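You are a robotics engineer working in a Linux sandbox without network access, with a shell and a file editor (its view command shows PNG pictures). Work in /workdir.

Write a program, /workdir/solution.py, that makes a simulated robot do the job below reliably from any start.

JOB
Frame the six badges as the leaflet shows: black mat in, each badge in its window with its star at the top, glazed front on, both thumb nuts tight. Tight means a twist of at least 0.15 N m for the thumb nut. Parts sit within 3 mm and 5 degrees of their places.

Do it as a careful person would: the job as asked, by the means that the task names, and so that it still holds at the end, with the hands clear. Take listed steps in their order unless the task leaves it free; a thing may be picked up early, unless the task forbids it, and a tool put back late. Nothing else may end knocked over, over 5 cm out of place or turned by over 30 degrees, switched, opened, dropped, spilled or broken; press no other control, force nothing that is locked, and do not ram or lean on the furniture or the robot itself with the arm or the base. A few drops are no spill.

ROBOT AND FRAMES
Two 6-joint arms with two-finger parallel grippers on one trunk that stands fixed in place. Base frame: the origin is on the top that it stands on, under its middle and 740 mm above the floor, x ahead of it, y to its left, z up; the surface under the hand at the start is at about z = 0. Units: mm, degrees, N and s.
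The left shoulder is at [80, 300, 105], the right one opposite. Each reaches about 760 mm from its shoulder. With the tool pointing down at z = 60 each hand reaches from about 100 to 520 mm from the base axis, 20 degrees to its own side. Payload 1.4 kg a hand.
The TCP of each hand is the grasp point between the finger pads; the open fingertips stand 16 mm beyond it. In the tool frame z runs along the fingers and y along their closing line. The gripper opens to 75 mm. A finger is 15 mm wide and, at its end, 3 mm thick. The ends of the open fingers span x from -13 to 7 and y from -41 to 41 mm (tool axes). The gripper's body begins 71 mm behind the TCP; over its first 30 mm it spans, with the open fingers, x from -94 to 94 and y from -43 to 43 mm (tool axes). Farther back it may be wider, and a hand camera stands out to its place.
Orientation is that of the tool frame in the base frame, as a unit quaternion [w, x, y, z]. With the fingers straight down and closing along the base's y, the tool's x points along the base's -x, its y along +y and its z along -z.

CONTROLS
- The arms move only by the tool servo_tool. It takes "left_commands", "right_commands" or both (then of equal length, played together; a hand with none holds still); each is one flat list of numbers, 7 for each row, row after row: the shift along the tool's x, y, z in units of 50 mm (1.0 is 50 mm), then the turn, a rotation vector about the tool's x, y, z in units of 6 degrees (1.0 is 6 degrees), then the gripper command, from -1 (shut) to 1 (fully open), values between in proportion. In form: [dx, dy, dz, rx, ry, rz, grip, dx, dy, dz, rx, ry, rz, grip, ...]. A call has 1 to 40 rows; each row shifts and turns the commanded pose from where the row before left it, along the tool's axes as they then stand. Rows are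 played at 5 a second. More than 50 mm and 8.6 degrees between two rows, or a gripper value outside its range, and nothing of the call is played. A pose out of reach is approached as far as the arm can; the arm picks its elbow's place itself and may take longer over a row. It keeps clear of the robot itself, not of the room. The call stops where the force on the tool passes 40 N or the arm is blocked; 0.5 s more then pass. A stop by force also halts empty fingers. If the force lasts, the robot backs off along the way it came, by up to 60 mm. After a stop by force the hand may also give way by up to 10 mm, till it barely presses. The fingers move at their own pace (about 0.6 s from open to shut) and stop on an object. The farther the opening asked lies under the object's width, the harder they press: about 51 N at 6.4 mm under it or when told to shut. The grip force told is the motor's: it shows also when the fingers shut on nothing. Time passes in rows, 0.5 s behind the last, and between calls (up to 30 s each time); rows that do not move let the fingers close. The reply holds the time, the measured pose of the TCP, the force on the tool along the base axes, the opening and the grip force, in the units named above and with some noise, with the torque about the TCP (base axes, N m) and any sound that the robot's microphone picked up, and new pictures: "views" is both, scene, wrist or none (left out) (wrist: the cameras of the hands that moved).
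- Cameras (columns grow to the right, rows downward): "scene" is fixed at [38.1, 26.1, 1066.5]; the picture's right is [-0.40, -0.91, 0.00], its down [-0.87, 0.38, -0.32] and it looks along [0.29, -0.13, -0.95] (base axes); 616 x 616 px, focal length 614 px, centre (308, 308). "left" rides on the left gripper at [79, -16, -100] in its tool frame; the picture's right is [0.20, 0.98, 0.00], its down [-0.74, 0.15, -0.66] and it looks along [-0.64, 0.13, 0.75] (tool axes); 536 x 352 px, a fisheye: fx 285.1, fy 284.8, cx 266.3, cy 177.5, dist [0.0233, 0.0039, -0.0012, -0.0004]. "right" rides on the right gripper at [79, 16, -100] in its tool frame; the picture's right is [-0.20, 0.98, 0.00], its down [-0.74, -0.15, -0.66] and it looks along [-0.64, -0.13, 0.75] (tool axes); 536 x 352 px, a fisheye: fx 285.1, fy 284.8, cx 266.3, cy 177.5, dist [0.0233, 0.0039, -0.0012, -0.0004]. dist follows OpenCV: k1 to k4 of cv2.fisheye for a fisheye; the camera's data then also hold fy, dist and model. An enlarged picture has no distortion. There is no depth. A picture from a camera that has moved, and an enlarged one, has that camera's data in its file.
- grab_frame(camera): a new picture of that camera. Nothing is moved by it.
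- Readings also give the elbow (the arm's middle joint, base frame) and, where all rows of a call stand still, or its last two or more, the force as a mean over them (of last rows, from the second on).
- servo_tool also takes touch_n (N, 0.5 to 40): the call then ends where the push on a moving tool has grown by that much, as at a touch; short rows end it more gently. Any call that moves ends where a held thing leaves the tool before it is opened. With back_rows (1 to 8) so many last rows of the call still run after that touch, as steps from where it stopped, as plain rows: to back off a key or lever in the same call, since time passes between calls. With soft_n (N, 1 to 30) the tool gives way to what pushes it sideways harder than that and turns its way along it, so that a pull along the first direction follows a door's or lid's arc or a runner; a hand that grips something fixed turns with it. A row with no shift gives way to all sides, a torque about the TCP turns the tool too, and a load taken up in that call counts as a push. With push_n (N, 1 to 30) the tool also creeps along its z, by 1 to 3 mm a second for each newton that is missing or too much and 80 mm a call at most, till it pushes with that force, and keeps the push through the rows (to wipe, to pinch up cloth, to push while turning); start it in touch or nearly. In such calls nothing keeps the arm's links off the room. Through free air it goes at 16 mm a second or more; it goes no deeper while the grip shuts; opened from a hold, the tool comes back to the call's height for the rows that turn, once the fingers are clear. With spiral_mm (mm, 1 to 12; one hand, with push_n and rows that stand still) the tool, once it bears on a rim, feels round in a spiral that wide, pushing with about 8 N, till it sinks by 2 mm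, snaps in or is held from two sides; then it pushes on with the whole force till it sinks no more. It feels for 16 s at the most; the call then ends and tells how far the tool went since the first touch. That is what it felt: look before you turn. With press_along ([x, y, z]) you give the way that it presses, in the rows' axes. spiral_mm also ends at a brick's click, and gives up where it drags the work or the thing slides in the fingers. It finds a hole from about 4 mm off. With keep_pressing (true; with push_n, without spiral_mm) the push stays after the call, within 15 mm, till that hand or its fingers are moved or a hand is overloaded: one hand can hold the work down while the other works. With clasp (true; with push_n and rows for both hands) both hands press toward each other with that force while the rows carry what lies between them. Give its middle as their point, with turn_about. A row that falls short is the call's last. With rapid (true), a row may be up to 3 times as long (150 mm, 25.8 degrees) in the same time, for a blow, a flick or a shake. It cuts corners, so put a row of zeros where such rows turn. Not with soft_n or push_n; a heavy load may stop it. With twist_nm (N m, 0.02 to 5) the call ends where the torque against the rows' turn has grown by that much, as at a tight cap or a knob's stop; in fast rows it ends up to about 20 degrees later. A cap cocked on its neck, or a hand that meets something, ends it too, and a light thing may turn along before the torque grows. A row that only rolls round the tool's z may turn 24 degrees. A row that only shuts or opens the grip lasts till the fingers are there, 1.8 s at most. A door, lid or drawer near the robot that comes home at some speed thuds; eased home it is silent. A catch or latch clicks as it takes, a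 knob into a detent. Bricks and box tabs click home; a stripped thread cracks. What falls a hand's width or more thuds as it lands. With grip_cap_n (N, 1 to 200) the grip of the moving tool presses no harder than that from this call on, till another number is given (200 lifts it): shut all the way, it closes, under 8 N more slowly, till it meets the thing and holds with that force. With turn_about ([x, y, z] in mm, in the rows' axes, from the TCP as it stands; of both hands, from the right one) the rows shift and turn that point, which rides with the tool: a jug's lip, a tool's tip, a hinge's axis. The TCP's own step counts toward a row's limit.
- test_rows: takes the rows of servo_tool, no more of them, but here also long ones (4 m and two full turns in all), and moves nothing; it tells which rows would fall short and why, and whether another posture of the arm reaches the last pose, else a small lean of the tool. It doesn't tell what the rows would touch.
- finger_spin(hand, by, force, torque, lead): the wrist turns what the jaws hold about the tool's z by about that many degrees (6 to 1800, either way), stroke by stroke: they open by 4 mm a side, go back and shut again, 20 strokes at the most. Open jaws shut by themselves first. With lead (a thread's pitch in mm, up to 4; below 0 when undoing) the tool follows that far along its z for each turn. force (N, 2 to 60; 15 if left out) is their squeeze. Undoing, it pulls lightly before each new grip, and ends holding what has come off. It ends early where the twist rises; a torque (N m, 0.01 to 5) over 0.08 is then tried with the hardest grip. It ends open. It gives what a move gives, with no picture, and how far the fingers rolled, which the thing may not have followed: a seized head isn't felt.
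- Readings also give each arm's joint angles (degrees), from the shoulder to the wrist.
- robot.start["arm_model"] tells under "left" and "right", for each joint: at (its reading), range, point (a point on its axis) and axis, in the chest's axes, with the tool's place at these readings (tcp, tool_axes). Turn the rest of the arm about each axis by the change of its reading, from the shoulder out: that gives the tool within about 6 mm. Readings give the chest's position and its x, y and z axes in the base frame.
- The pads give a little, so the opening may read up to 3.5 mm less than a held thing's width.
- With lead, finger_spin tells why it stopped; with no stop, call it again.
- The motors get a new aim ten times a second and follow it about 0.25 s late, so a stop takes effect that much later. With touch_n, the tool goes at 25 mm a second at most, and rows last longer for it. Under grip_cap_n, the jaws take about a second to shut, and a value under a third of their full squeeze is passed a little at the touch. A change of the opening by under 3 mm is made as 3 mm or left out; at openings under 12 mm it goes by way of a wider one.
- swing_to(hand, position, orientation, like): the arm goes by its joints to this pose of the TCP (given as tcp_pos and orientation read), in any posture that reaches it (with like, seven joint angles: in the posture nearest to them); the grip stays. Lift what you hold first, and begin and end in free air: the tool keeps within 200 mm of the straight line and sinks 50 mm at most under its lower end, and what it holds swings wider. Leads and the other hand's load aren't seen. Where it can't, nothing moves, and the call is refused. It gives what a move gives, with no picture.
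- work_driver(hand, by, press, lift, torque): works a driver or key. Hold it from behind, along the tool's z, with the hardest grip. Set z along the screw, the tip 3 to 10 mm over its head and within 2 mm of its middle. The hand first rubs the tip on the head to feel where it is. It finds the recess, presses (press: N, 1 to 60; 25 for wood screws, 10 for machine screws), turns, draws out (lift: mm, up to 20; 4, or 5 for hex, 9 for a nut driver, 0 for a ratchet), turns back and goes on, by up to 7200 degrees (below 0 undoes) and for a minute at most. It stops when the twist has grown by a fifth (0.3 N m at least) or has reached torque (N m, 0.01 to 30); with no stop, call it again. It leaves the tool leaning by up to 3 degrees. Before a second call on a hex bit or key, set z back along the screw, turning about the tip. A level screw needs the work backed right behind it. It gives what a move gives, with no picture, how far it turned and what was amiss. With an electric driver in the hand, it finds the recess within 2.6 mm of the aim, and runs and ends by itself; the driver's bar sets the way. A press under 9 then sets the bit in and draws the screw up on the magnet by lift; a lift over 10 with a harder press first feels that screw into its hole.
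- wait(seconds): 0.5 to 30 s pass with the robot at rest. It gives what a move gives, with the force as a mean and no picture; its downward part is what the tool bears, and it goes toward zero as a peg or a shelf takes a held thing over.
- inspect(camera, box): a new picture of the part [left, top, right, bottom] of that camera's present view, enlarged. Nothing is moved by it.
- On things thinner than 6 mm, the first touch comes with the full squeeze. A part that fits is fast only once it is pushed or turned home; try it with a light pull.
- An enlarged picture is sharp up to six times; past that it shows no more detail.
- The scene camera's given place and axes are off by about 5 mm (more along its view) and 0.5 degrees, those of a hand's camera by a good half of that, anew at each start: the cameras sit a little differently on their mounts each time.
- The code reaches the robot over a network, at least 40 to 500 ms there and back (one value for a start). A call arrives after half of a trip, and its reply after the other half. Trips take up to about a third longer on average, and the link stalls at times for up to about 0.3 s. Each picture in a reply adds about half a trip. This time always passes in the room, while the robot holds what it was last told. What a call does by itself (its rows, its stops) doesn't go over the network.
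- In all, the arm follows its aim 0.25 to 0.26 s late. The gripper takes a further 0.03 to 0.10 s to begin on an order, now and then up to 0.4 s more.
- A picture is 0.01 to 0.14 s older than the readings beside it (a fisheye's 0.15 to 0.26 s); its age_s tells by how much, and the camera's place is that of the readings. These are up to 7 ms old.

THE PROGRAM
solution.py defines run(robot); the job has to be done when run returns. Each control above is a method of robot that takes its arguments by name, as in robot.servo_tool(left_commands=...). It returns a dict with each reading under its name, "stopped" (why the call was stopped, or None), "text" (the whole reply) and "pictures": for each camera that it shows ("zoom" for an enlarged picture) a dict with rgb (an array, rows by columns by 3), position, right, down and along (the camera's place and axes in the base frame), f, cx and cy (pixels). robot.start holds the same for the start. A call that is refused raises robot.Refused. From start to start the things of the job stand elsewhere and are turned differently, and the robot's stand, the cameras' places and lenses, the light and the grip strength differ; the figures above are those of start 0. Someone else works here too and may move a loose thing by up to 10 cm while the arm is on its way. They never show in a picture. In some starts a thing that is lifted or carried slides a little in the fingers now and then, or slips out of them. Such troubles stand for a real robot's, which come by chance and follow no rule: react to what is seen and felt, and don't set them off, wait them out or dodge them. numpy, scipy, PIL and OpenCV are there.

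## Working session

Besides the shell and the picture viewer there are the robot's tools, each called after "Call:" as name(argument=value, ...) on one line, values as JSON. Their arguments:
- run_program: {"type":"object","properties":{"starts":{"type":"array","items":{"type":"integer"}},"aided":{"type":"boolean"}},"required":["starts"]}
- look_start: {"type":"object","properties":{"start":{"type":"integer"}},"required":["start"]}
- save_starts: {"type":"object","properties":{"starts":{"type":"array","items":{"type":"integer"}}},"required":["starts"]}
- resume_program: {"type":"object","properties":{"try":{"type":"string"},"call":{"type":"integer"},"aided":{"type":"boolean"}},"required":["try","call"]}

Start 0 reads:
clock: 0.0
left_tcp_pos: [398.0, 293.1, 115.4]
left_orientation: [-0.001, -0.004, 1.0, -0.009]
left_ft_force: [0.2, -1.3, 0.8]
left_torque: [0.0, -0.04, 0.01]
left_finger_gap: 74.9
left_gripper_force: 0.0
left_joint angles: [0.5, 24.7, 0.0, 76.6, 78.7, 89.0, 1.0]
left_elbow: [189.9, 299.1, 345.0]
right_tcp_pos: [399.1, -292.8, 122.0]
right_orientation: [-0.005, -0.001, 1.0, 0.01]
right_ft_force: [-0.1, 0.0, 0.7]
right_torque: [0.02, 0.02, 0.03]
right_finger_gap: 74.9
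right_gripper_force: 0.1
right_joint angles: [0.6, 25.7, 0.0, 73.8, 81.2, 88.9, 0.5]
right_elbow: [194.1, -298.0, 343.1]
chest position: [0.1, 0.0, 105.0]
chest axes: [[1.0, 0.0, 0.0], [0.0, 1.0, 0.0], [0.0, 0.0, 1.0]]
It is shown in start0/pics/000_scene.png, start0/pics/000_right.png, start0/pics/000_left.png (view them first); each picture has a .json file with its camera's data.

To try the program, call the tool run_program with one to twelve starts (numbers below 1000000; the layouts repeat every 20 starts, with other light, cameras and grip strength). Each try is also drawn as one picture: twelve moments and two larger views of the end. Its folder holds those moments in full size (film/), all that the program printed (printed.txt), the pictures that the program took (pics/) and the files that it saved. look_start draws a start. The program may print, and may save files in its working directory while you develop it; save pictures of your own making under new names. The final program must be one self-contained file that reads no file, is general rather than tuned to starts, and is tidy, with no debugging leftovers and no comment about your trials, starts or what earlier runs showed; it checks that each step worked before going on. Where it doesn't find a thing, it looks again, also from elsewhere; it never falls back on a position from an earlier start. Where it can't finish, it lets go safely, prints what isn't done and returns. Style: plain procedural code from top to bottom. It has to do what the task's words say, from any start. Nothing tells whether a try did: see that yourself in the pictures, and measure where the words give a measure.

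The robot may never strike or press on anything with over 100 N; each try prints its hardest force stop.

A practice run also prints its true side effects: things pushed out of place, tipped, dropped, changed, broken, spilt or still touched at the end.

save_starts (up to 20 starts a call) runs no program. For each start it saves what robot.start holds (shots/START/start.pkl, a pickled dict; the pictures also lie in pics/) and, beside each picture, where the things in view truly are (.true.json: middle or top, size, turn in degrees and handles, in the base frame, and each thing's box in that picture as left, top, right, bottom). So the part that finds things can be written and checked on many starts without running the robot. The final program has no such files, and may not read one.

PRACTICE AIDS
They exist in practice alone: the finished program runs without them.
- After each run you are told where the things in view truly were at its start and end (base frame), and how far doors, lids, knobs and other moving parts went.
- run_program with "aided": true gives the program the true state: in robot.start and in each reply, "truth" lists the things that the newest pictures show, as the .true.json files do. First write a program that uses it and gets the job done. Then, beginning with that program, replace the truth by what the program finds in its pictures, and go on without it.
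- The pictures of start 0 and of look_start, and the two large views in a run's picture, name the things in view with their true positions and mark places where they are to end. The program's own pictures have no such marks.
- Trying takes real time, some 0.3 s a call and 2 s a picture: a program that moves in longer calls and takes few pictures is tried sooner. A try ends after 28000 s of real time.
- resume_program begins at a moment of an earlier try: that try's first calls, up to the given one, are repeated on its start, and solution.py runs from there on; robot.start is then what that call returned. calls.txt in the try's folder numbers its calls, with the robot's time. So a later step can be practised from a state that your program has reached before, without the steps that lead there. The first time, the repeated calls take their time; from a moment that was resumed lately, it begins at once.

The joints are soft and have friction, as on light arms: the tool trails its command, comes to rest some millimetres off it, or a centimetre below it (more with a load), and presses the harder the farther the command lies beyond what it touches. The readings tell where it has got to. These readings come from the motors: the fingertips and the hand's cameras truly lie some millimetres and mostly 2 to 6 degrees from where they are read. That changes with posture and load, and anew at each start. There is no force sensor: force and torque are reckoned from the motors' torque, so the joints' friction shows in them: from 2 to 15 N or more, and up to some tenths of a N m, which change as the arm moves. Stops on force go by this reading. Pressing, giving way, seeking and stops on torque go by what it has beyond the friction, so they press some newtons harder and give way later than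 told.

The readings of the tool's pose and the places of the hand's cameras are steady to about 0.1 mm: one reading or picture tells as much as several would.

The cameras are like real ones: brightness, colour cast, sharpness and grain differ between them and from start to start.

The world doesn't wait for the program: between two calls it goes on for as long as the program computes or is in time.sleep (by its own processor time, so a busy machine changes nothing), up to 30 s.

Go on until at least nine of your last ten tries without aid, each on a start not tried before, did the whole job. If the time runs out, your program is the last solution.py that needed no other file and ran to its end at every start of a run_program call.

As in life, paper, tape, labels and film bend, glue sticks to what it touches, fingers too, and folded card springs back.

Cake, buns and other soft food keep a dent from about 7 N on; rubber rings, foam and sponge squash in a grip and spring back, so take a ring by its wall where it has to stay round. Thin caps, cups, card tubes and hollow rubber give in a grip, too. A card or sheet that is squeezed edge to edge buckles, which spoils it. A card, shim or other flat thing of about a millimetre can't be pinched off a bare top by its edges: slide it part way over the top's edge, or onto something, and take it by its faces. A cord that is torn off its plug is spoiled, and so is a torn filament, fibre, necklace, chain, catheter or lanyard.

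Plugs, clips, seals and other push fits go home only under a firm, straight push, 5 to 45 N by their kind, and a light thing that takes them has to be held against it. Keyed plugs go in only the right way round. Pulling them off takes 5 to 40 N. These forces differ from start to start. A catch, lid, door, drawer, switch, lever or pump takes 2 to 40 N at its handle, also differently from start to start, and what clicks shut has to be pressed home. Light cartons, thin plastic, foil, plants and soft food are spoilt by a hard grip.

```bash
cd /workdir; ls -laR . | head -50; cat start0/pics/*.json; nproc; free -g; python3 -V; python3 -c "import cv2, scipy, numpy; print(cv2.__version__, scipy.__version__, numpy.__version__)"
```

```text
.:
total 16
drwxr-xr-x  4 agent agent 4096 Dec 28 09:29 .
drwxr-xr-x 22 root  root  4096 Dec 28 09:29 ..
drwxr-xr-x  2 agent agent 4096 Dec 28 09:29 pics
drwxr-xr-x  3 agent agent 4096 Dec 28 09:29 start0

./pics:
total 8
drwxr-xr-x 2 agent agent 4096 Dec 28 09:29 .
drwxr-xr-x 4 agent agent 4096 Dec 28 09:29 ..

./start0:
total 12
drwxr-xr-x 3 agent agent 4096 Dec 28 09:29 .
drwxr-xr-x 4 agent agent 4096 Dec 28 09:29 ..
drwxr-xr-x 2 agent agent 4096 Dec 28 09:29 pics

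./start0/pics:
total 1124
drwxr-xr-x 2 agent agent   4096 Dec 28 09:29 .
drwxr-xr-x 3 agent agent   4096 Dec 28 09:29 ..
-rw-r--r-- 1 agent agent    272 Jan  1  1970 000_left.json
-rw-r--r-- 1 agent agent 269852 Jan  1  1970 000_left.png
-rw-r--r-- 1 agent agent    271 Jan  1  1970 000_right.json
-rw-r--r-- 1 agent agent 246798 Jan  1  1970 000_right.png
-rw-r--r-- 1 agent agent    195 Jan  1  1970 000_scene.json
-rw-r--r-- 1 agent agent 608097 Jan  1  1970 000_scene.png
{"position": [320.7, 277.6, 215.7], "right": [-0.2092, 0.9777, -0.0152], "down": [0.7385, 0.1682, 0.653], "along": [0.6409, 0.1254, -0.7573], "f": 285.1, "cx": 266.3, "cy": 177.5, "fy": 284.8, "dist": [0.0233, 0.0039, -0.0012, -0.0004], "model": "fisheye", "age_s": 0.183}{"position": [320.6, -277.2, 224.0], "right": [0.202, 0.9792, 0.0174], "down": [0.7462, -0.1654, 0.6449], "along": [0.6344, -0.1173, -0.7641], "f": 285.1, "cx": 266.3, "cy": 177.5, "fy": 284.8, "dist": [0.0233, 0.0039, -0.0012, -0.0004], "model": "fisheye", "age_s": 0.2}{"position": [38.1, 26.1, 1066.5], "right": [-0.4037, -0.9149, 0.0], "down": [-0.8666, 0.3824, -0.3205], "along": [0.2932, -0.1294, -0.9473], "f": 614.5, "cx": 308.0, "cy": 308.0, "age_s": 0.105}2
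               total        used        free      shared  buff/cache   available
Mem:               3           0           3           0           0           3
Swap:              0           0           0
Python 3.13.15
4.12.0 1.16.1 2.3.5
```

View /workdir/start0/pics/000_scene.png

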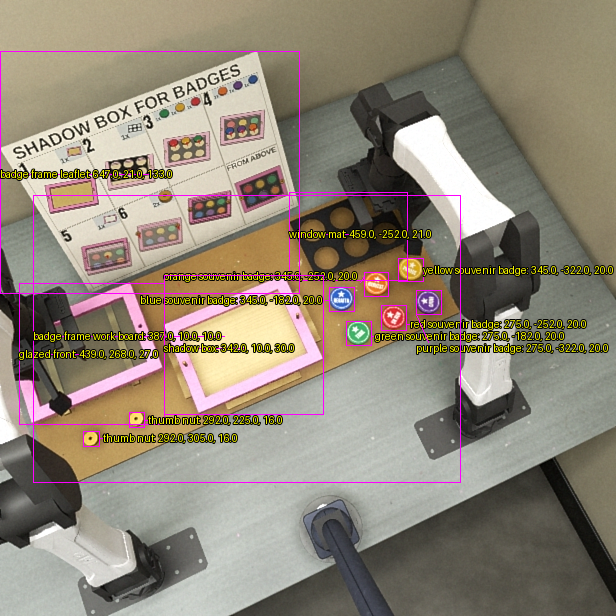

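View /workdir/start0/pics/000_right.png

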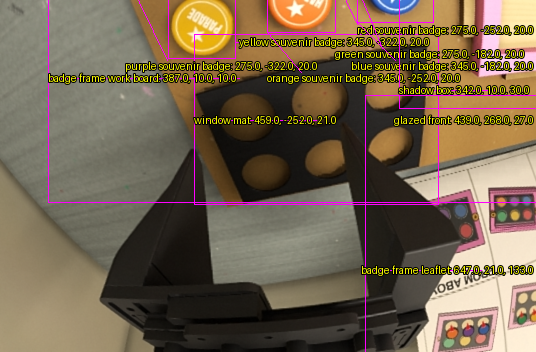

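View /workdir/start0/pics/000_left.png

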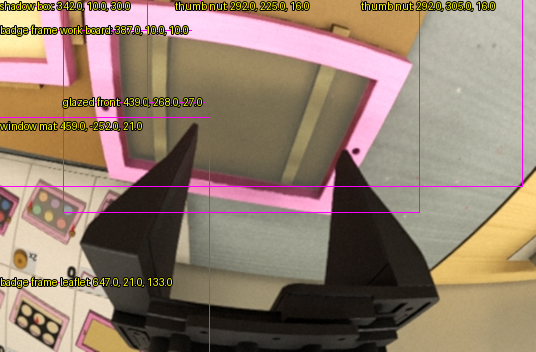

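Call:
save_starts(starts=[0,1,2,3,4,5,6,7,8,9,10,11,12,13,14,15,16,17,18,19])

```text
shots/0: start.pkl, pics/000_scene.true.json, pics/000_right.true.json, pics/000_left.true.json
shots/1: start.pkl, pics/000_scene.true.json, pics/000_right.true.json, pics/000_left.true.json
shots/2: start.pkl, pics/000_scene.true.json, pics/000_right.true.json, pics/000_left.true.json
shots/3: start.pkl, pics/000_scene.true.json, pics/000_right.true.json, pics/000_left.true.json
shots/4: start.pkl, pics/000_scene.true.json, pics/000_right.true.json, pics/000_left.true.json
shots/5: start.pkl, pics/000_scene.true.json, pics/000_right.true.json, pics/000_left.true.json
shots/6: start.pkl, pics/000_scene.true.json, pics/000_right.true.json, pics/000_left.true.json
shots/7: start.pkl, pics/000_scene.true.json, pics/000_right.true.json, pics/000_left.true.json
shots/8: start.pkl, pics/000_scene.true.json, pics/000_right.true.json, pics/000_left.true.json
shots/9: start.pkl, pics/000_scene.true.json, pics/000_right.true.json, pics/000_left.true.json
shots/10: start.pkl, pics/000_scene.true.json, pics/000_right.true.json, pics/000_left.true.json
shots/11: start.pkl, pics/000_scene.true.json, pics/000_right.true.json, pics/000_left.true.json
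shots/12: start.pkl, pics/000_scene.true.json, pics/000_right.true.json, pics/000_left.true.json
shots/13: start.pkl, pics/000_scene.true.json, pics/000_right.true.json, pics/000_left.true.json
shots/14: start.pkl, pics/000_scene.true.json, pics/000_right.true.json, pics/000_left.true.json
shots/15: start.pkl, pics/000_scene.true.json, pics/000_right.true.json, pics/000_left.true.json
shots/16: start.pkl, pics/000_scene.true.json, pics/000_right.true.json, pics/000_left.true.json
shots/17: start.pkl, pics/000_scene.true.json, pics/000_right.true.json, pics/000_left.true.json
shots/18: start.pkl, pics/000_scene.true.json, pics/000_right.true.json, pics/000_left.true.json
shots/19: start.pkl, pics/000_scene.true.json, pics/000_right.true.json, pics/000_left.true.json
```

```bash
cd /workdir; ls shots/0 shots/0/pics; cat shots/0/pics/000_scene.true.json; python3 -c "
import pickle
d=pickle.load(open('shots/0/start.pkl','rb'))
for k,v in d.items():
    if k=='pictures':
        for c,p in v.items(): print(c,{a:(b.shape if hasattr(b,'shape') else b) for a,b in p.items()})
    else: print(k,repr(v))
"
```

```text
shots/0:
pics
start.pkl

shots/0/pics:
000_left.json
000_left.png
000_left.true.json
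000_right.json
000_right.png
000_right.true.json
000_scene.json
000_scene.png
000_scene.true.json
{"time_s": 0.0, "things": [{"name": "window mat", "centre": [459.0, -252.0, 21.0], "size": [188.0, 128.0, 3.0], "yaw": -90.0, "tilt": 0, "foot_top_z": [19.0, 22.0], "box": [289, 192, 407, 280]}, {"name": "glazed front", "centre": [439.0, 268.0, 27.0], "size": [230.0, 170.0, 15.0], "yaw": -90.0, "tilt": 0, "foot_top_z": [19.0, 34.0], "box": [19, 283, 164, 424]}, {"name": "red souvenir badge", "centre": [275.0, -252.0, 20.0], "size": [44.0, 44.0, 8.0], "yaw": -55.0, "tilt": 0, "foot_top_z": [16.0, 24.0], "box": [381, 305, 406, 330]}, {"name": "yellow souvenir badge", "centre": [345.0, -322.0, 20.0], "size": [44.0, 44.0, 8.0], "yaw": -140.0, "tilt": 0, "foot_top_z": [16.0, 24.0], "box": [398, 258, 423, 281]}, {"name": "green souvenir badge", "centre": [275.0, -182.0, 20.0], "size": [44.0, 44.0, 8.0], "yaw": -70.0, "tilt": 0, "foot_top_z": [16.0, 24.0], "box": [346, 321, 371, 345]}, {"name": "blue souvenir badge", "centre": [345.0, -182.0, 20.0], "size": [44.0, 44.0, 8.0], "yaw": -115.0, "tilt": 0, "foot_top_z": [16.0, 24.0], "box": [329, 287, 354, 311]}, {"name": "purple souvenir badge", "centre": [275.0, -322.0, 20.0], "size": [44.0, 44.0, 8.0], "yaw": -30.0, "tilt": 0, "foot_top_z": [16.0, 24.0], "box": [416, 290, 441, 314]}, {"name": "orange souvenir badge", "centre": [345.0, -252.0, 20.0], "size": [44.0, 44.0, 8.0], "yaw": -130.0, "tilt": 0, "foot_top_z": [16.0, 24.0], "box": [364, 272, 388, 296]}, {"name": "thumb nut", "centre": [292.0, 225.0, 16.0], "size": [24.0, 23.0, 14.0], "yaw": -90.0, "tilt": 0, "foot_top_z": [9.0, 23.0], "box": [129, 412, 144, 427]}, {"name": "thumb nut", "centre": [292.0, 305.0, 16.0], "size": [24.0, 23.0, 14.0], "yaw": -90.0, "tilt": 0, "foot_top_z":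 [9.0, 23.0], "box": [83, 431, 99, 446]}, {"name": "badge frame work board", "centre": [387.0, 10.0, 10.0], "size": [760.0, 300.0, 19.0], "yaw": -90.0, "tilt": 0, "foot_top_z": [0.0, 19.0], "box": [33, 195, 460, 482]}, {"name": "shadow box", "centre": [342.0, 10.0, 30.0], "size": [230.0, 170.0, 41.0], "yaw": -90.0, "tilt": 0, "foot_top_z": [9.0, 50.0], "box": [164, 275, 323, 414]}, {"name": "badge frame leaflet", "centre": [647.0, 21.0, 133.0], "size": [420.0, 193.0, 265.0], "yaw": -89.0, "tilt": 0, "foot_top_z": [0.0, 265.0], "box": [0, 51, 299, 293]}]}stopped None
text 'clock: 0.0\nleft_tcp_pos: [398.0, 293.1, 115.4]\nleft_orientation: [-0.001, -0.004, 1.0, -0.009]\nleft_ft_force: [0.2, -1.3, 0.8]\nleft_torque: [0.0, -0.04, 0.01]\nleft_finger_gap: 74.9\nleft_gripper_force: 0.0\nleft_joint angles: [0.5, 24.7, 0.0, 76.6, 78.7, 89.0, 1.0]\nleft_elbow: [189.9, 299.1, 345.0]\nright_tcp_pos: [399.1, -292.8, 122.0]\nright_orientation: [-0.005, -0.001, 1.0, 0.01]\nright_ft_force: [-0.1, 0.0, 0.7]\nright_torque: [0.02, 0.02, 0.03]\nright_finger_gap: 74.9\nright_gripper_force: 0.1\nright_joint angles: [0.6, 25.7, 0.0, 73.8, 81.2, 88.9, 0.5]\nright_elbow: [194.1, -298.0, 343.1]\nchest position: [0.1, 0.0, 105.0]\nchest axes: [[1.0, 0.0, 0.0], [0.0, 1.0, 0.0], [0.0, 0.0, 1.0]]'
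clock 0.0
left_tcp_pos [398.0, 293.1, 115.4]
left_orientation [-0.001, -0.004, 1.0, -0.009]
left_ft_force [0.2, -1.3, 0.8]
left_torque [0.0, -0.04, 0.01]
left_finger_gap 74.9
left_gripper_force 0.0
left_joint angles [0.5, 24.7, 0.0, 76.6, 78.7, 89.0, 1.0]
left_elbow [189.9, 299.1, 345.0]
right_tcp_pos [399.1, -292.8, 122.0]
right_orientation [-0.005, -0.001, 1.0, 0.01]
right_ft_force [-0.1, 0.0, 0.7]
right_torque [0.02, 0.02, 0.03]
right_finger_gap 74.9
right_gripper_force 0.1
right_joint angles [0.6, 25.7, 0.0, 73.8, 81.2, 88.9, 0.5]
right_elbow [194.1, -298.0, 343.1]
chest position [0.1, 0.0, 105.0]
chest axes [[1.0, 0.0, 0.0], [0.0, 1.0, 0.0], [0.0, 0.0, 1.0]]
scene {'position': (3,), 'right': (3,), 'down': (3,), 'along': (3,), 'f': 614.5, 'cx': 308.0, 'cy': 308.0, 'age_s': 0.105, 'rgb': (616, 616, 3)}
right {'position': (3,), 'right': (3,), 'down': (3,), 'along': (3,), 'f': 285.1, 'cx': 266.3, 'cy': 177.5, 'fy': 284.8, 'dist': (4,), 'model': 'fisheye', 'age_s': 0.2, 'rgb': (352, 536, 3)}
left {'position': (3,), 'right': (3,), 'down': (3,), 'along': (3,), 'f': 285.1, 'cx': 266.3, 'cy': 177.5, 'fy': 284.8, 'dist': (4,), 'model': 'fisheye', 'age_s': 0.183, 'rgb': (352, 536, 3)}
arm_model {'left': {'at': [0.54, 24.72, 0.0, 76.62, 78.73, 88.97, 0.95], 'range': [[-148.0, 173.0], [-88.0, 118.0], [0.0, 0.0], [2.0, 175.0], [-88.0, 88.0], [2.0, 178.0], [-118.0, 118.0]], 'point': [[60.0, 300.0, -40.9], [80.0, 299.8, 0.0], [80.0, 299.8, 0.0], [190.4, 298.8, 239.8], [442.4, 296.4, 250.5], [481.8, 296.0, 176.4], [442.3, 295.8, 141.2]], 'axis': [[0.0, 0.0, -1.0], [0.0094, 1.0, 0.0], [0.0, 0.0, 0.0], [0.0094, 1.0, 0.0], [0.0094, 1.0, 0.0], [1.0, -0.0094, -0.0012], [0.0014, 0.0179, 0.9998]], 'slides': [False, False, False, False, False, False, False], 'tcp': [398.1, 293.1, 10.3], 'tool_axes':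 [[-1.0, -0.0073, 0.0015], [-0.0073, 0.9998, -0.0179], [-0.0014, -0.0179, -0.9998]]}, 'right': {'at': [0.65, 25.67, 0.0, 73.82, 81.15, 88.94, 0.54], 'range': [[-148.0, 173.0], [-88.0, 118.0], [0.0, 0.0], [2.0, 175.0], [-88.0, 88.0], [2.0, 178.0], [-118.0, 118.0]], 'point': [[60.0, -300.0, -40.9], [80.0, -299.7, 0.0], [80.0, -299.7, 0.0], [194.3, -298.5, 238.0], [445.9, -295.6, 256.8], [484.5, -295.2, 182.3], [444.6, -295.0, 147.5]], 'axis': [[0.0, 0.0, 1.0], [-0.0113, 0.9999, 0.0], [0.0, 0.0, 0.0], [-0.0113, 0.9999, 0.0], [-0.0113, 0.9999, 0.0], [-0.9999, -0.0113, 0.0112], [-0.0114, 0.0184, -0.9998]], 'slides': [False, False, False, False, False, False, False], 'tcp': [399.2, -292.7, 17.0], 'tool_axes': [[-0.9999, -0.0019, 0.0113], [-0.0017, 0.9998, 0.0184], [-0.0114, 0.0184, -0.9998]]}}
```

```bash
cd /workdir; mkdir -p tmp; python3 -c "
from PIL import Image
for g in range(5):
    im=Image.new('RGB',(616*2,616*2))
    for i in range(4):
        im.paste(Image.open(f'shots/{g*4+i}/pics/000_scene.png'),((i%2)*616,(i//2)*616))
    im.save(f'tmp/m{g}.png')
"
```

```text
(no output)
```

View /workdir/tmp/m0.png

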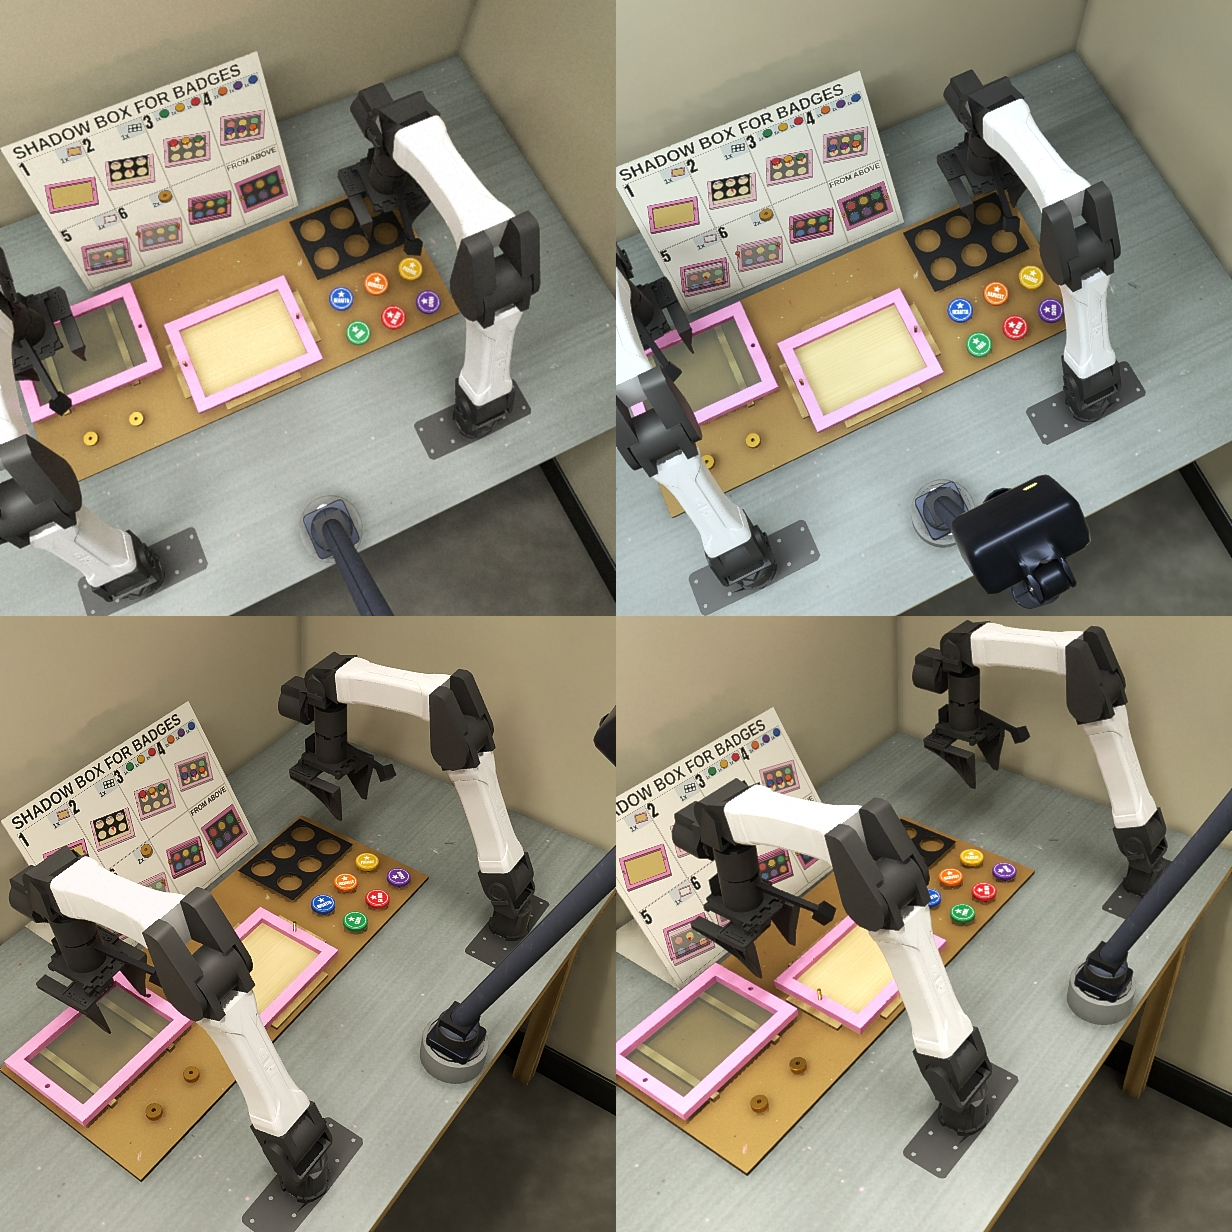

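```bash
cd /workdir; python3 -c "
import json
for s in range(20):
    t=json.load(open(f'shots/{s}/pics/000_scene.true.json'))['things']
    c=json.load(open(f'shots/{s}/pics/000_scene.json'))
    print('---',s,c['position'],c['f'])
    print('; '.join(f\"{x['name'].replace(' souvenir badge','').replace('badge frame ','')} {[int(v) for v in x['centre']]} {int(x['yaw'])}\" + (f' {[int(v) for v in x[\"size\"]]}' if s<3 else '') for x in t))
"
```

```text
--- 0 [38.1, 26.1, 1066.5] 614.5
window mat [459, -252, 21] -90 [188, 128, 3]; glazed front [439, 268, 27] -90 [230, 170, 15]; red [275, -252, 20] -55 [44, 44, 8]; yellow [345, -322, 20] -140 [44, 44, 8]; green [275, -182, 20] -70 [44, 44, 8]; blue [345, -182, 20] -115 [44, 44, 8]; purple [275, -322, 20] -30 [44, 44, 8]; orange [345, -252, 20] -130 [44, 44, 8]; thumb nut [292, 225, 16] -90 [24, 23, 14]; thumb nut [292, 305, 16] -90 [24, 23, 14]; work board [387, 10, 10] -90 [760, 300, 19]; shadow box [342, 10, 30] -90 [230, 170, 41]; leaflet [647, 21, 133] -89 [420, 193, 265]
--- 1 [-157.3, 105.8, 1385.1] 846.2
window mat [409, -252, 21] -90 [188, 128, 3]; glazed front [389, 268, 27] -90 [230, 170, 15]; red [225, -252, 20] -55 [44, 44, 8]; yellow [295, -322, 20] -140 [44, 44, 8]; green [225, -182, 20] -70 [44, 44, 8]; blue [295, -182, 20] -115 [44, 44, 8]; purple [225, -322, 20] -30 [44, 44, 8]; orange [295, -252, 20] -130 [44, 44, 8]; thumb nut [242, 225, 16] -90 [24, 23, 14]; thumb nut [242, 305, 16] -90 [24, 23, 14]; work board [337, 10, 10] -90 [760, 300, 19]; shadow box [292, 10, 30] -90 [230, 170, 41]; leaflet [597, 37, 133] -91 [420, 193, 265]
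--- 2 [-275.8, 735.0, 1097.9] 846.2
window mat [459, -202, 21] -90 [188, 128, 3]; glazed front [439, 318, 27] -90 [230, 170, 15]; red [275, -202, 20] -55 [44, 44, 8]; yellow [345, -272, 20] -140 [44, 44, 8]; green [275, -132, 20] -70 [44, 44, 8]; blue [345, -132, 20] -115 [44, 44, 8]; purple [275, -272, 20] -30 [44, 44, 8]; orange [345, -202, 20] -130 [44, 44, 8]; thumb nut [292, 275, 16] -90 [24, 23, 14]; thumb nut [292, 355, 16] -90 [24, 23, 14]; work board [387, 60, 10] -90 [760, 300, 19]; shadow box [342, 60, 30] -90 [230, 170, 41]; leaflet [649, 7, 133] -90 [420, 193, 265]
--- 3 [-274.4, 897.6, 984.7] 846.2
window mat [459, -102, 21] -90; glazed front [439, 418, 27] -90; red [275, -102, 20] -55; yellow [345, -172, 20] -140; green [275, -32, 20] -70; blue [345, -32, 20] -115; purple [275, -172, 20] -30; orange [345, -102, 20] -130; thumb nut [292, 375, 16] -90; thumb nut [292, 455, 16] -90; work board [387, 160, 10] -90; shadow box [342, 160, 30] -90; leaflet [644, 150, 133] -91
--- 4 [-138.1, 491.9, 878.2] 634.0
window mat [459, -202, 21] -90; glazed front [439, 318, 27] -90; red [275, -202, 20] -55; yellow [345, -272, 20] -140; green [275, -132, 20] -70; blue [345, -132, 20] -115; purple [275, -272, 20] -30; orange [345, -202, 20] -130; thumb nut [292, 275, 16] -90; thumb nut [292, 355, 16] -90; work board [387, 60, 10] -90; shadow box [342, 60, 30] -90; leaflet [642, 28, 133] -90
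--- 5 [-286.0, 944.2, 929.1] 846.2
window mat [459, -102, 21] -90; glazed front [439, 418, 27] -90; red [275, -102, 20] -55; yellow [345, -172, 20] -140; green [275, -32, 20] -70; blue [345, -32, 20] -115; purple [275, -172, 20] -30; orange [345, -102, 20] -130; thumb nut [292, 375, 16] -90; thumb nut [292, 455, 16] -90; work board [387, 160, 10] -90; shadow box [342, 160, 30] -90; leaflet [642, 160, 133] -90
--- 6 [-66.6, 76.0, 1031.5] 651.2
window mat [459, -252, 21] -90; glazed front [439, 268, 27] -90; red [275, -252, 20] -55; yellow [345, -322, 20] -140; green [275, -182, 20] -70; blue [345, -182, 20] -115; purple [275, -322, 20] -30; orange [345, -252, 20] -130; thumb nut [292, 225, 16] -90; thumb nut [292, 305, 16] -90; work board [387, 10, 10] -90; shadow box [342, 10, 30] -90; leaflet [642, 10, 133] -90
--- 7 [-92.6, -39.5, 1036.8] 770.8
window mat [409, -202, 21] -90; glazed front [389, 318, 27] -90; red [225, -202, 20] -55; yellow [295, -272, 20] -140; green [225, -132, 20] -70; blue [295, -132, 20] -115; purple [225, -272, 20] -30; orange [295, -202, 20] -130; thumb nut [242, 275, 16] -90; thumb nut [242, 355, 16] -90; work board [337, 60, 10] -90; shadow box [292, 60, 30] -90; leaflet [592, 60, 133] -90
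--- 8 [-25.7, -48.7, 1042.0] 758.4
window mat [459, -202, 21] -90; glazed front [439, 318, 27] -90; red [275, -202, 20] -55; yellow [345, -272, 20] -140; green [275, -132, 20] -70; blue [345, -132, 20] -115; purple [275, -272, 20] -30; orange [345, -202, 20] -130; thumb nut [292, 275, 16] -90; thumb nut [292, 355, 16] -90; work board [387, 60, 10] -90; shadow box [342, 60, 30] -90; leaflet [642, 60, 133] -90
--- 9 [-206.1, -336.1, 782.9] 846.2
window mat [459, -102, 21] -90; glazed front [439, 418, 27] -90; red [275, -102, 20] -55; yellow [345, -172, 20] -140; green [275, -32, 20] -70; blue [345, -32, 20] -115; purple [275, -172, 20] -30; orange [345, -102, 20] -130; thumb nut [292, 375, 16] -90; thumb nut [292, 455, 16] -90; work board [387, 160, 10] -90; shadow box [342, 160, 30] -90; leaflet [642, 160, 133] -90
--- 10 [-128.5, 651.3, 1200.6] 846.2
window mat [459, -252, 21] -90; glazed front [439, 268, 27] -90; red [275, -252, 20] -55; yellow [345, -322, 20] -140; green [275, -182, 20] -70; blue [345, -182, 20] -115; purple [275, -322, 20] -30; orange [345, -252, 20] -130; thumb nut [292, 225, 16] -90; thumb nut [292, 305, 16] -90; work board [387, 10, 10] -90; shadow box [342, 10, 30] -90; leaflet [642, 10, 133] -90
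--- 11 [-78.0, -18.4, 1044.7] 745.0
window mat [409, -202, 21] -90; glazed front [389, 318, 27] -90; red [225, -202, 20] -55; yellow [295, -272, 20] -140; green [225, -132, 20] -70; blue [295, -132, 20] -115; purple [225, -272, 20] -30; orange [295, -202, 20] -130; thumb nut [242, 275, 16] -90; thumb nut [242, 355, 16] -90; work board [337, 60, 10] -90; shadow box [292, 60, 30] -90; leaflet [592, 60, 133] -90
--- 12 [-765.2, 1843.2, 834.3] 846.2
window mat [459, -202, 21] -90; glazed front [439, 318, 27] -90; red [275, -202, 20] -55; yellow [345, -272, 20] -140; green [275, -132, 20] -70; blue [345, -132, 20] -115; purple [275, -272, 20] -30; orange [345, -202, 20] -130; thumb nut [292, 275, 16] -90; thumb nut [292, 355, 16] -90; work board [387, 60, 10] -90; shadow box [342, 60, 30] -90; leaflet [642, 60, 133] -90
--- 13 [34.0, -70.9, 1071.0] 690.6
window mat [409, -202, 21] -90; glazed front [389, 318, 27] -90; red [225, -202, 20] -55; yellow [295, -272, 20] -140; green [225, -132, 20] -70; blue [295, -132, 20] -115; purple [225, -272, 20] -30; orange [295, -202, 20] -130; thumb nut [242, 275, 16] -90; thumb nut [242, 355, 16] -90; work board [337, 60, 10] -90; shadow box [292, 60, 30] -90; leaflet [592, 60, 133] -90
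--- 14 [113.3, -22.5, 1083.2] 771.8
window mat [459, -202, 21] -90; glazed front [439, 318, 27] -90; red [275, -202, 20] -55; yellow [345, -272, 20] -140; green [275, -132, 20] -70; blue [345, -132, 20] -115; purple [275, -272, 20] -30; orange [345, -202, 20] -130; thumb nut [292, 275, 16] -90; thumb nut [292, 355, 16] -90; work board [387, 60, 10] -90; shadow box [342, 60, 30] -90; leaflet [642, 60, 133] -90
--- 15 [-25.4, -105.0, 1032.7] 691.6
window mat [459, -202, 21] -90; glazed front [439, 318, 27] -90; red [275, -202, 20] -55; yellow [345, -272, 20] -140; green [275, -132, 20] -70; blue [345, -132, 20] -115; purple [275, -272, 20] -30; orange [345, -202, 20] -130; thumb nut [292, 275, 16] -90; thumb nut [292, 355, 16] -90; work board [387, 60, 10] -90; shadow box [342, 60, 30] -90; leaflet [642, 60, 133] -90
--- 16 [-53.9, -14.7, 1035.1] 725.7
window mat [459, -202, 21] -90; glazed front [439, 318, 27] -90; red [275, -202, 20] -55; yellow [345, -272, 20] -140; green [275, -132, 20] -70; blue [345, -132, 20] -115; purple [275, -272, 20] -30; orange [345, -202, 20] -130; thumb nut [292, 275, 16] -90; thumb nut [292, 355, 16] -90; work board [387, 60, 10] -90; shadow box [342, 60, 30] -90; leaflet [642, 60, 133] -90
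--- 17 [111.3, 2.5, 1084.9] 699.3
window mat [459, -202, 21] -90; glazed front [439, 318, 27] -90; red [275, -202, 20] -55; yellow [345, -272, 20] -140; green [275, -132, 20] -70; blue [345, -132, 20] -115; purple [275, -272, 20] -30; orange [345, -202, 20] -130; thumb nut [292, 275, 16] -90; thumb nut [292, 355, 16] -90; work board [387, 60, 10] -90; shadow box [342, 60, 30] -90; leaflet [642, 60, 133] -90
--- 18 [96.4, 29.9, 1083.4] 665.2
window mat [459, -202, 21] -90; glazed front [439, 318, 27] -90; red [275, -202, 20] -55; yellow [345, -272, 20] -140; green [275, -132, 20] -70; blue [345, -132, 20] -115; purple [275, -272, 20] -30; orange [345, -202, 20] -130; thumb nut [292, 275, 16] -90; thumb nut [292, 355, 16] -90; work board [387, 60, 10] -90; shadow box [342, 60, 30] -90; leaflet [642, 60, 133] -90
--- 19 [69.5, -63.0, 1068.7] 693.8
window mat [459, -202, 21] -90; glazed front [439, 318, 27] -90; red [275, -202, 20] -55; yellow [345, -272, 20] -140; green [275, -132, 20] -70; blue [345, -132, 20] -115; purple [275, -272, 20] -30; orange [345, -202, 20] -130; thumb nut [292, 275, 16] -90; thumb nut [292, 355, 16] -90; work board [387, 60, 10] -90; shadow box [342, 60, 30] -90; leaflet [642, 60, 133] -90
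```

View /workdir/tmp/m2.png

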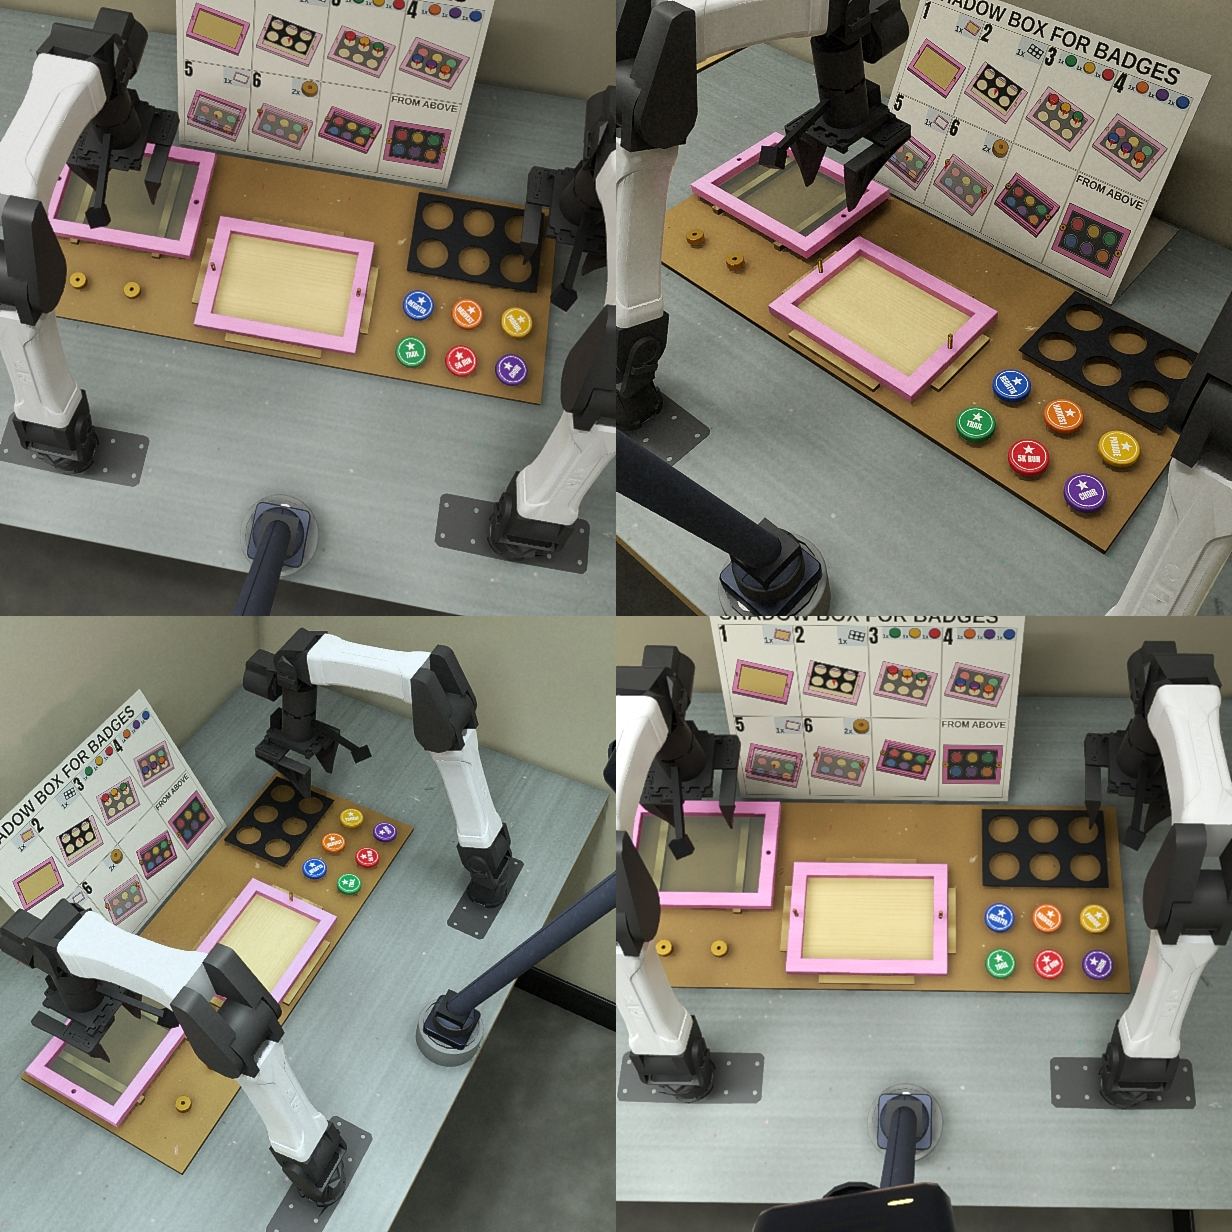

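View /workdir/tmp/m3.png

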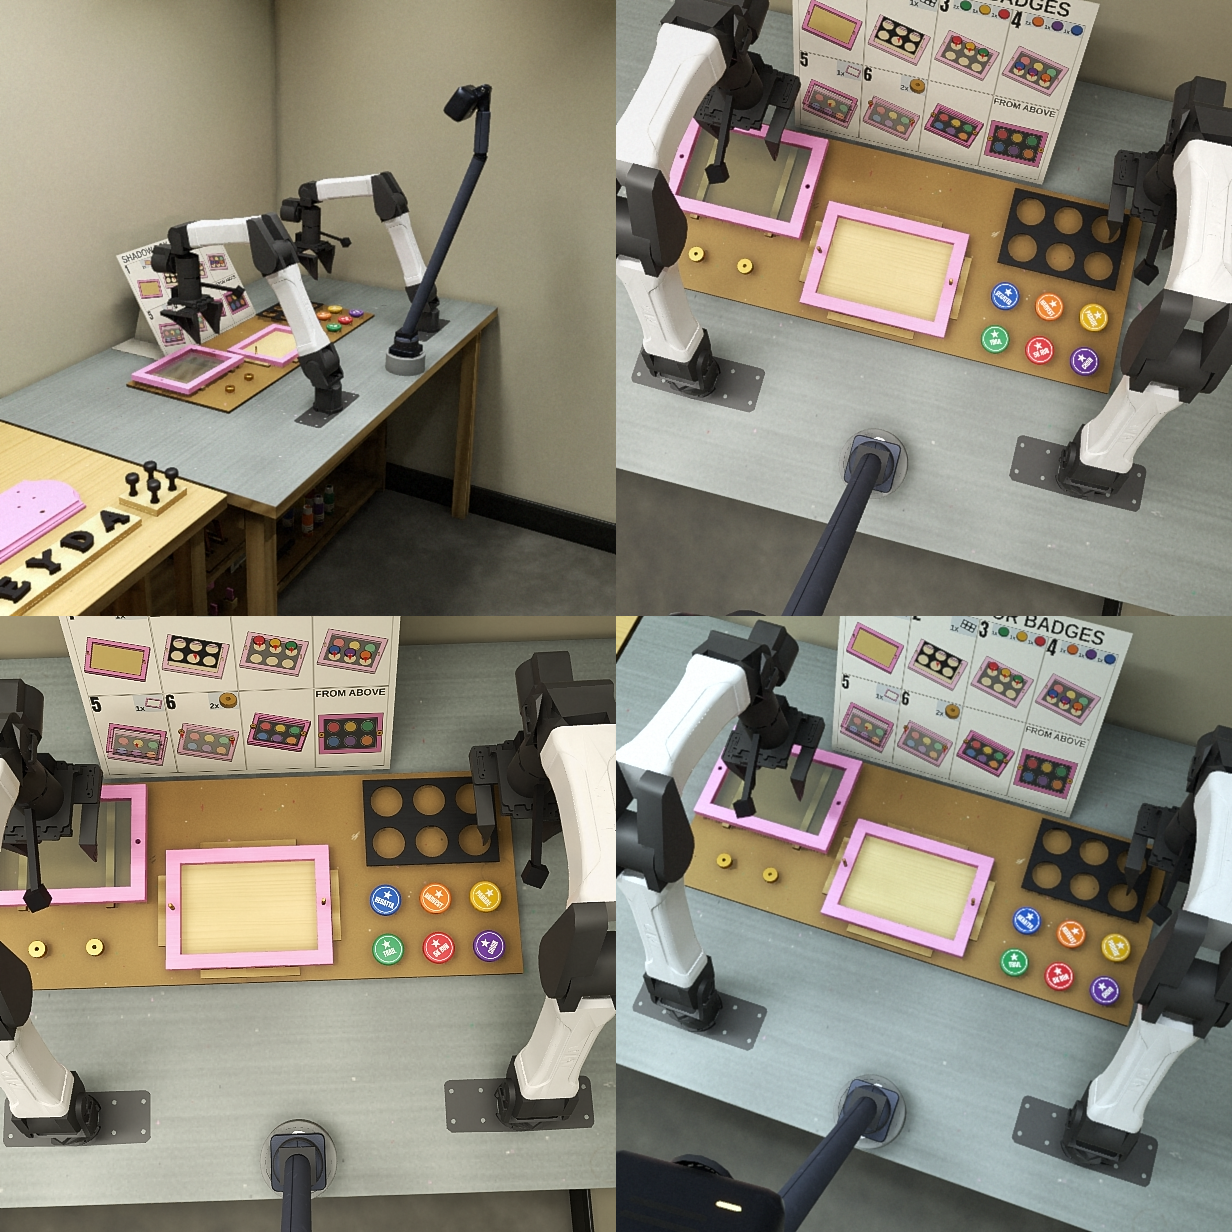

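```bash
cd /workdir; cat > solution.py <<'EOF'
import numpy as np
from PIL import Image
def run(robot):
    for name, box in [('leaf',[0,0,300,300]),('leafA',[10,120,130,240]),('leafB',[110,120,230,240]),('leafC',[200,160,320,280]),('box',[150,240,380,470]),('mat',[400,270,616,486]),('badges',[340,350,540,550]),('nuts',[40,200,160,320]),('front',[60,110,290,340]),('leaf2',[270,0,600,330]),('above',[430,170,530,270]),('s34',[400,40,590,230]),('stud',[290,310,370,390])]:
        r = robot.inspect(camera='scene', box=box)
        p = r['pictures']['zoom']
        print(name, {k:(v.shape if k=='rgb' else v) for k,v in p.items()}, r['text'])
        Image.fromarray(p['rgb']).save(f'z_{name}.png')
EOF
```

```text
(no output)
```

Call:
run_program(starts=[9])

```text
start 9: the program ran to its end; ended at 5 s after 13 calls; force stops 0; side effects: none; picture: runs/002_start9/film.png
truly, at the start (base frame, mm): window mat middle [459.0, -102.0, 21.0], turned -90.0 degrees; glazed front middle [439.0, 418.0, 27.0], turned -90.0 degrees; red souvenir badge middle [275.0, -102.0, 20.0], turned -55.0 degrees; yellow souvenir badge middle [345.0, -172.0, 20.0], turned -140.0 degrees; green souvenir badge middle [275.0, -32.0, 20.0], turned -70.0 degrees; blue souvenir badge middle [345.0, -32.0, 20.0], turned -115.0 degrees; purple souvenir badge middle [275.0, -172.0, 20.0], turned -30.0 degrees; orange souvenir badge middle [345.0, -102.0, 20.0], turned -130.0 degrees; thumb nut middle [292.0, 375.0, 16.0], turned -90.0 degrees; thumb nut middle [292.0, 455.0, 16.0], turned -90.0 degrees; badge frame work board middle [387.0, 160.0, 10.0], turned -90.0 degrees; shadow box middle [342.0, 160.0, 30.0], turned -90.0 degrees; badge frame leaflet middle [642.0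, 160.0, 133.0], turned -90.0 degrees
truly, at the end (base frame, mm): window mat middle [459.0, -102.0, 21.0], turned -90.0 degrees; glazed front middle [439.0, 418.0, 27.0], turned -90.0 degrees; red souvenir badge middle [275.0, -102.0, 20.0], turned -55.0 degrees; yellow souvenir badge middle [345.0, -172.0, 20.0], turned -140.0 degrees; green souvenir badge middle [275.0, -32.0, 20.0], turned -70.0 degrees; blue souvenir badge middle [345.0, -32.0, 20.0], turned -115.0 degrees; purple souvenir badge middle [275.0, -172.0, 20.0], turned -30.0 degrees; orange souvenir badge middle [345.0, -102.0, 20.0], turned -130.0 degrees; thumb nut middle [292.0, 375.0, 16.0], turned -90.0 degrees; thumb nut middle [292.0, 455.0, 16.0], turned -90.0 degrees; badge frame work board middle [387.0, 160.0, 10.0], turned -90.0 degrees; shadow box middle [342.0, 160.0, 30.0], turned -90.0 degrees; badge frame leaflet middle [642.0, 160.0, 133.0], turned -90.0 degrees
has an f, cx and cy of its own
mat {'position': array([-206.1, -336.1,  782.9]), 'right': array([ 0.6218, -0.7832,  0.    ]), 'down': array([-0.5605, -0.4449, -0.6985]), 'along': array([ 0.5471,  0.4343, -0.7156]), 'f': 2413.3, 'cx': -262.4, 'cy': 108.4, 'age_s': 0.106, 'rgb': (616, 616, 3)} 2.85 times; it has an f, cx and cy of its own
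badges {'position': array([-206.1, -336.1,  782.9]), 'right': array([ 0.6218, -0.7832,  0.    ]), 'down': array([-0.5605, -0.4449, -0.6985]), 'along': array([ 0.5471,  0.4343, -0.7156]), 'f': 2606.4, 'cx': -98.6, 'cy': -129.4, 'age_s': 0.08, 'rgb': (616, 616, 3)} 3.08 times; it has an f, cx and cy of its own
nuts {'position': array([-206.1, -336.1,  782.9]), 'right': array([ 0.6218, -0.7832,  0.    ]), 'down': array([-0.5605, -0.4449, -0.6985]), 'along': array([ 0.5471,  0.4343, -0.7156]), 'f': 4343.9, 'cx': 1375.7, 'cy': 554.4, 'age_s': 0.09, 'rgb': (616, 616, 3)} 5.13 times; it has an f, cx and cy of its own
front {'position': array([-206.1, -336.1,  782.9]), 'right': array([ 0.6218, -0.7832,  0.    ]), 'down': array([-0.5605, -0.4449, -0.6985]), 'along': array([ 0.5471,  0.4343, -0.7156]), 'f': 2266.4, 'cx': 664.2, 'cy': 530.3, 'age_s': 0.074, 'rgb': (616, 616, 3)} 2.68 times; it has an f, cx and cy of its own
leaf2 {'position': array([-206.1, -336.1,  782.9]), 'right': array([ 0.6218, -0.7832,  0.    ]), 'down': array([-0.5605, -0.4449, -0.6985]), 'along': array([ 0.5471,  0.4343, -0.7156]), 'f': 1579.6, 'cx': 70.9, 'cy': 574.9, 'age_s': 0.085, 'rgb': (616, 616, 3)} 1.87 times; it has an f, cx and cy of its own
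above {'position': array([-206.1, -336.1,  782.9]), 'right': array([ 0.6218, -0.7832,  0.    ]), 'down': array([-0.5605, -0.4449, -0.6985]), 'along': array([ 0.5471,  0.4343, -0.7156]), 'f': 5212.7, 'cx': -751.5, 'cy': 850.1, 'age_s': 0.102, 'rgb': (616, 616, 3)} 6.16 times; it has an f, cx and cy of its own
s34 {'position': array([-206.1, -336.1,  782.9]), 'right': array([ 0.6218, -0.7832,  0.    ]), 'down': array([-0.5605, -0.4449, -0.6985]), 'along': array([ 0.5471,  0.4343, -0.7156]), 'f': 2743.5, 'cx': -298.3, 'cy': 868.9, 'age_s': 0.103, 'rgb': (616, 616, 3)} 3.24 times; it has an f, cx and cy of its own
stud {'position': array([-206.1, -336.1,  782.9]), 'right': array([ 0.6218, -0.7832,  0.    ]), 'down': array([-0.5605, -0.4449, -0.6985]), 'along': array([ 0.5471,  0.4343, -0.7156]), 'f': 6515.9, 'cx': 138.6, 'cy': -15.4, 'age_s': 0.093, 'rgb': (616, 616, 3)} 7.70 times; it has an f, cx and cy of its own
```

```bash
cd /workdir; ls -R runs | head -70; cat runs/002_start9/calls.txt; cd runs/002_start9; python3 -c "
from PIL import Image
def mont(names,out):
    im=Image.new('RGB',(616*2,616*2))
    for i,n in enumerate(names):
        im.paste(Image.open(f'z_{n}.png'),((i%2)*616,(i//2)*616))
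    im.save(out)
mont(['leaf2','above','s34','stud'],'/workdir/tmp/a.png')
mont(['box','mat','badges','nuts'],'/workdir/tmp/b.png')
"
```

```text
runs:
002_start9

runs/002_start9:
calls.txt
film
film.png
pics
printed.txt
solution.py
z_above.png
z_badges.png
z_box.png
z_front.png
z_leaf.png
z_leaf2.png
z_leafA.png
z_leafB.png
z_leafC.png
z_mat.png
z_nuts.png
z_s34.png
z_stud.png

runs/002_start9/film:
00_0s.png
01_0s.png
02_0s.png
03_5s.png
04_5s.png
05_5s.png
06_5s.png
07_5s.png
08_5s.png
09_5s.png
10_5s.png
11_5s.png

runs/002_start9/pics:
000_left.json
000_left.png
000_right.json
000_right.png
000_scene.json
000_scene.png
001_zoom.json
001_zoom.png
002_zoom.json
002_zoom.png
003_zoom.json
003_zoom.png
004_zoom.json
004_zoom.png
005_zoom.json
005_zoom.png
006_zoom.json
006_zoom.png
007_zoom.json
007_zoom.png
008_zoom.json
008_zoom.png
009_zoom.json
009_zoom.png
010_zoom.json
010_zoom.png
011_zoom.json
011_zoom.png
012_zoom.json
012_zoom.png
013_zoom.json
1 0.1 s inspect
2 0.5 s inspect
3 1.0 s inspect
4 1.4 s inspect
5 1.9 s inspect
6 2.3 s inspect
7 2.7 s inspect
8 3.1 s inspect
9 3.6 s inspect
10 4.0 s inspect
11 4.3 s inspect
12 4.8 s inspect
13 5.1 s inspect
```

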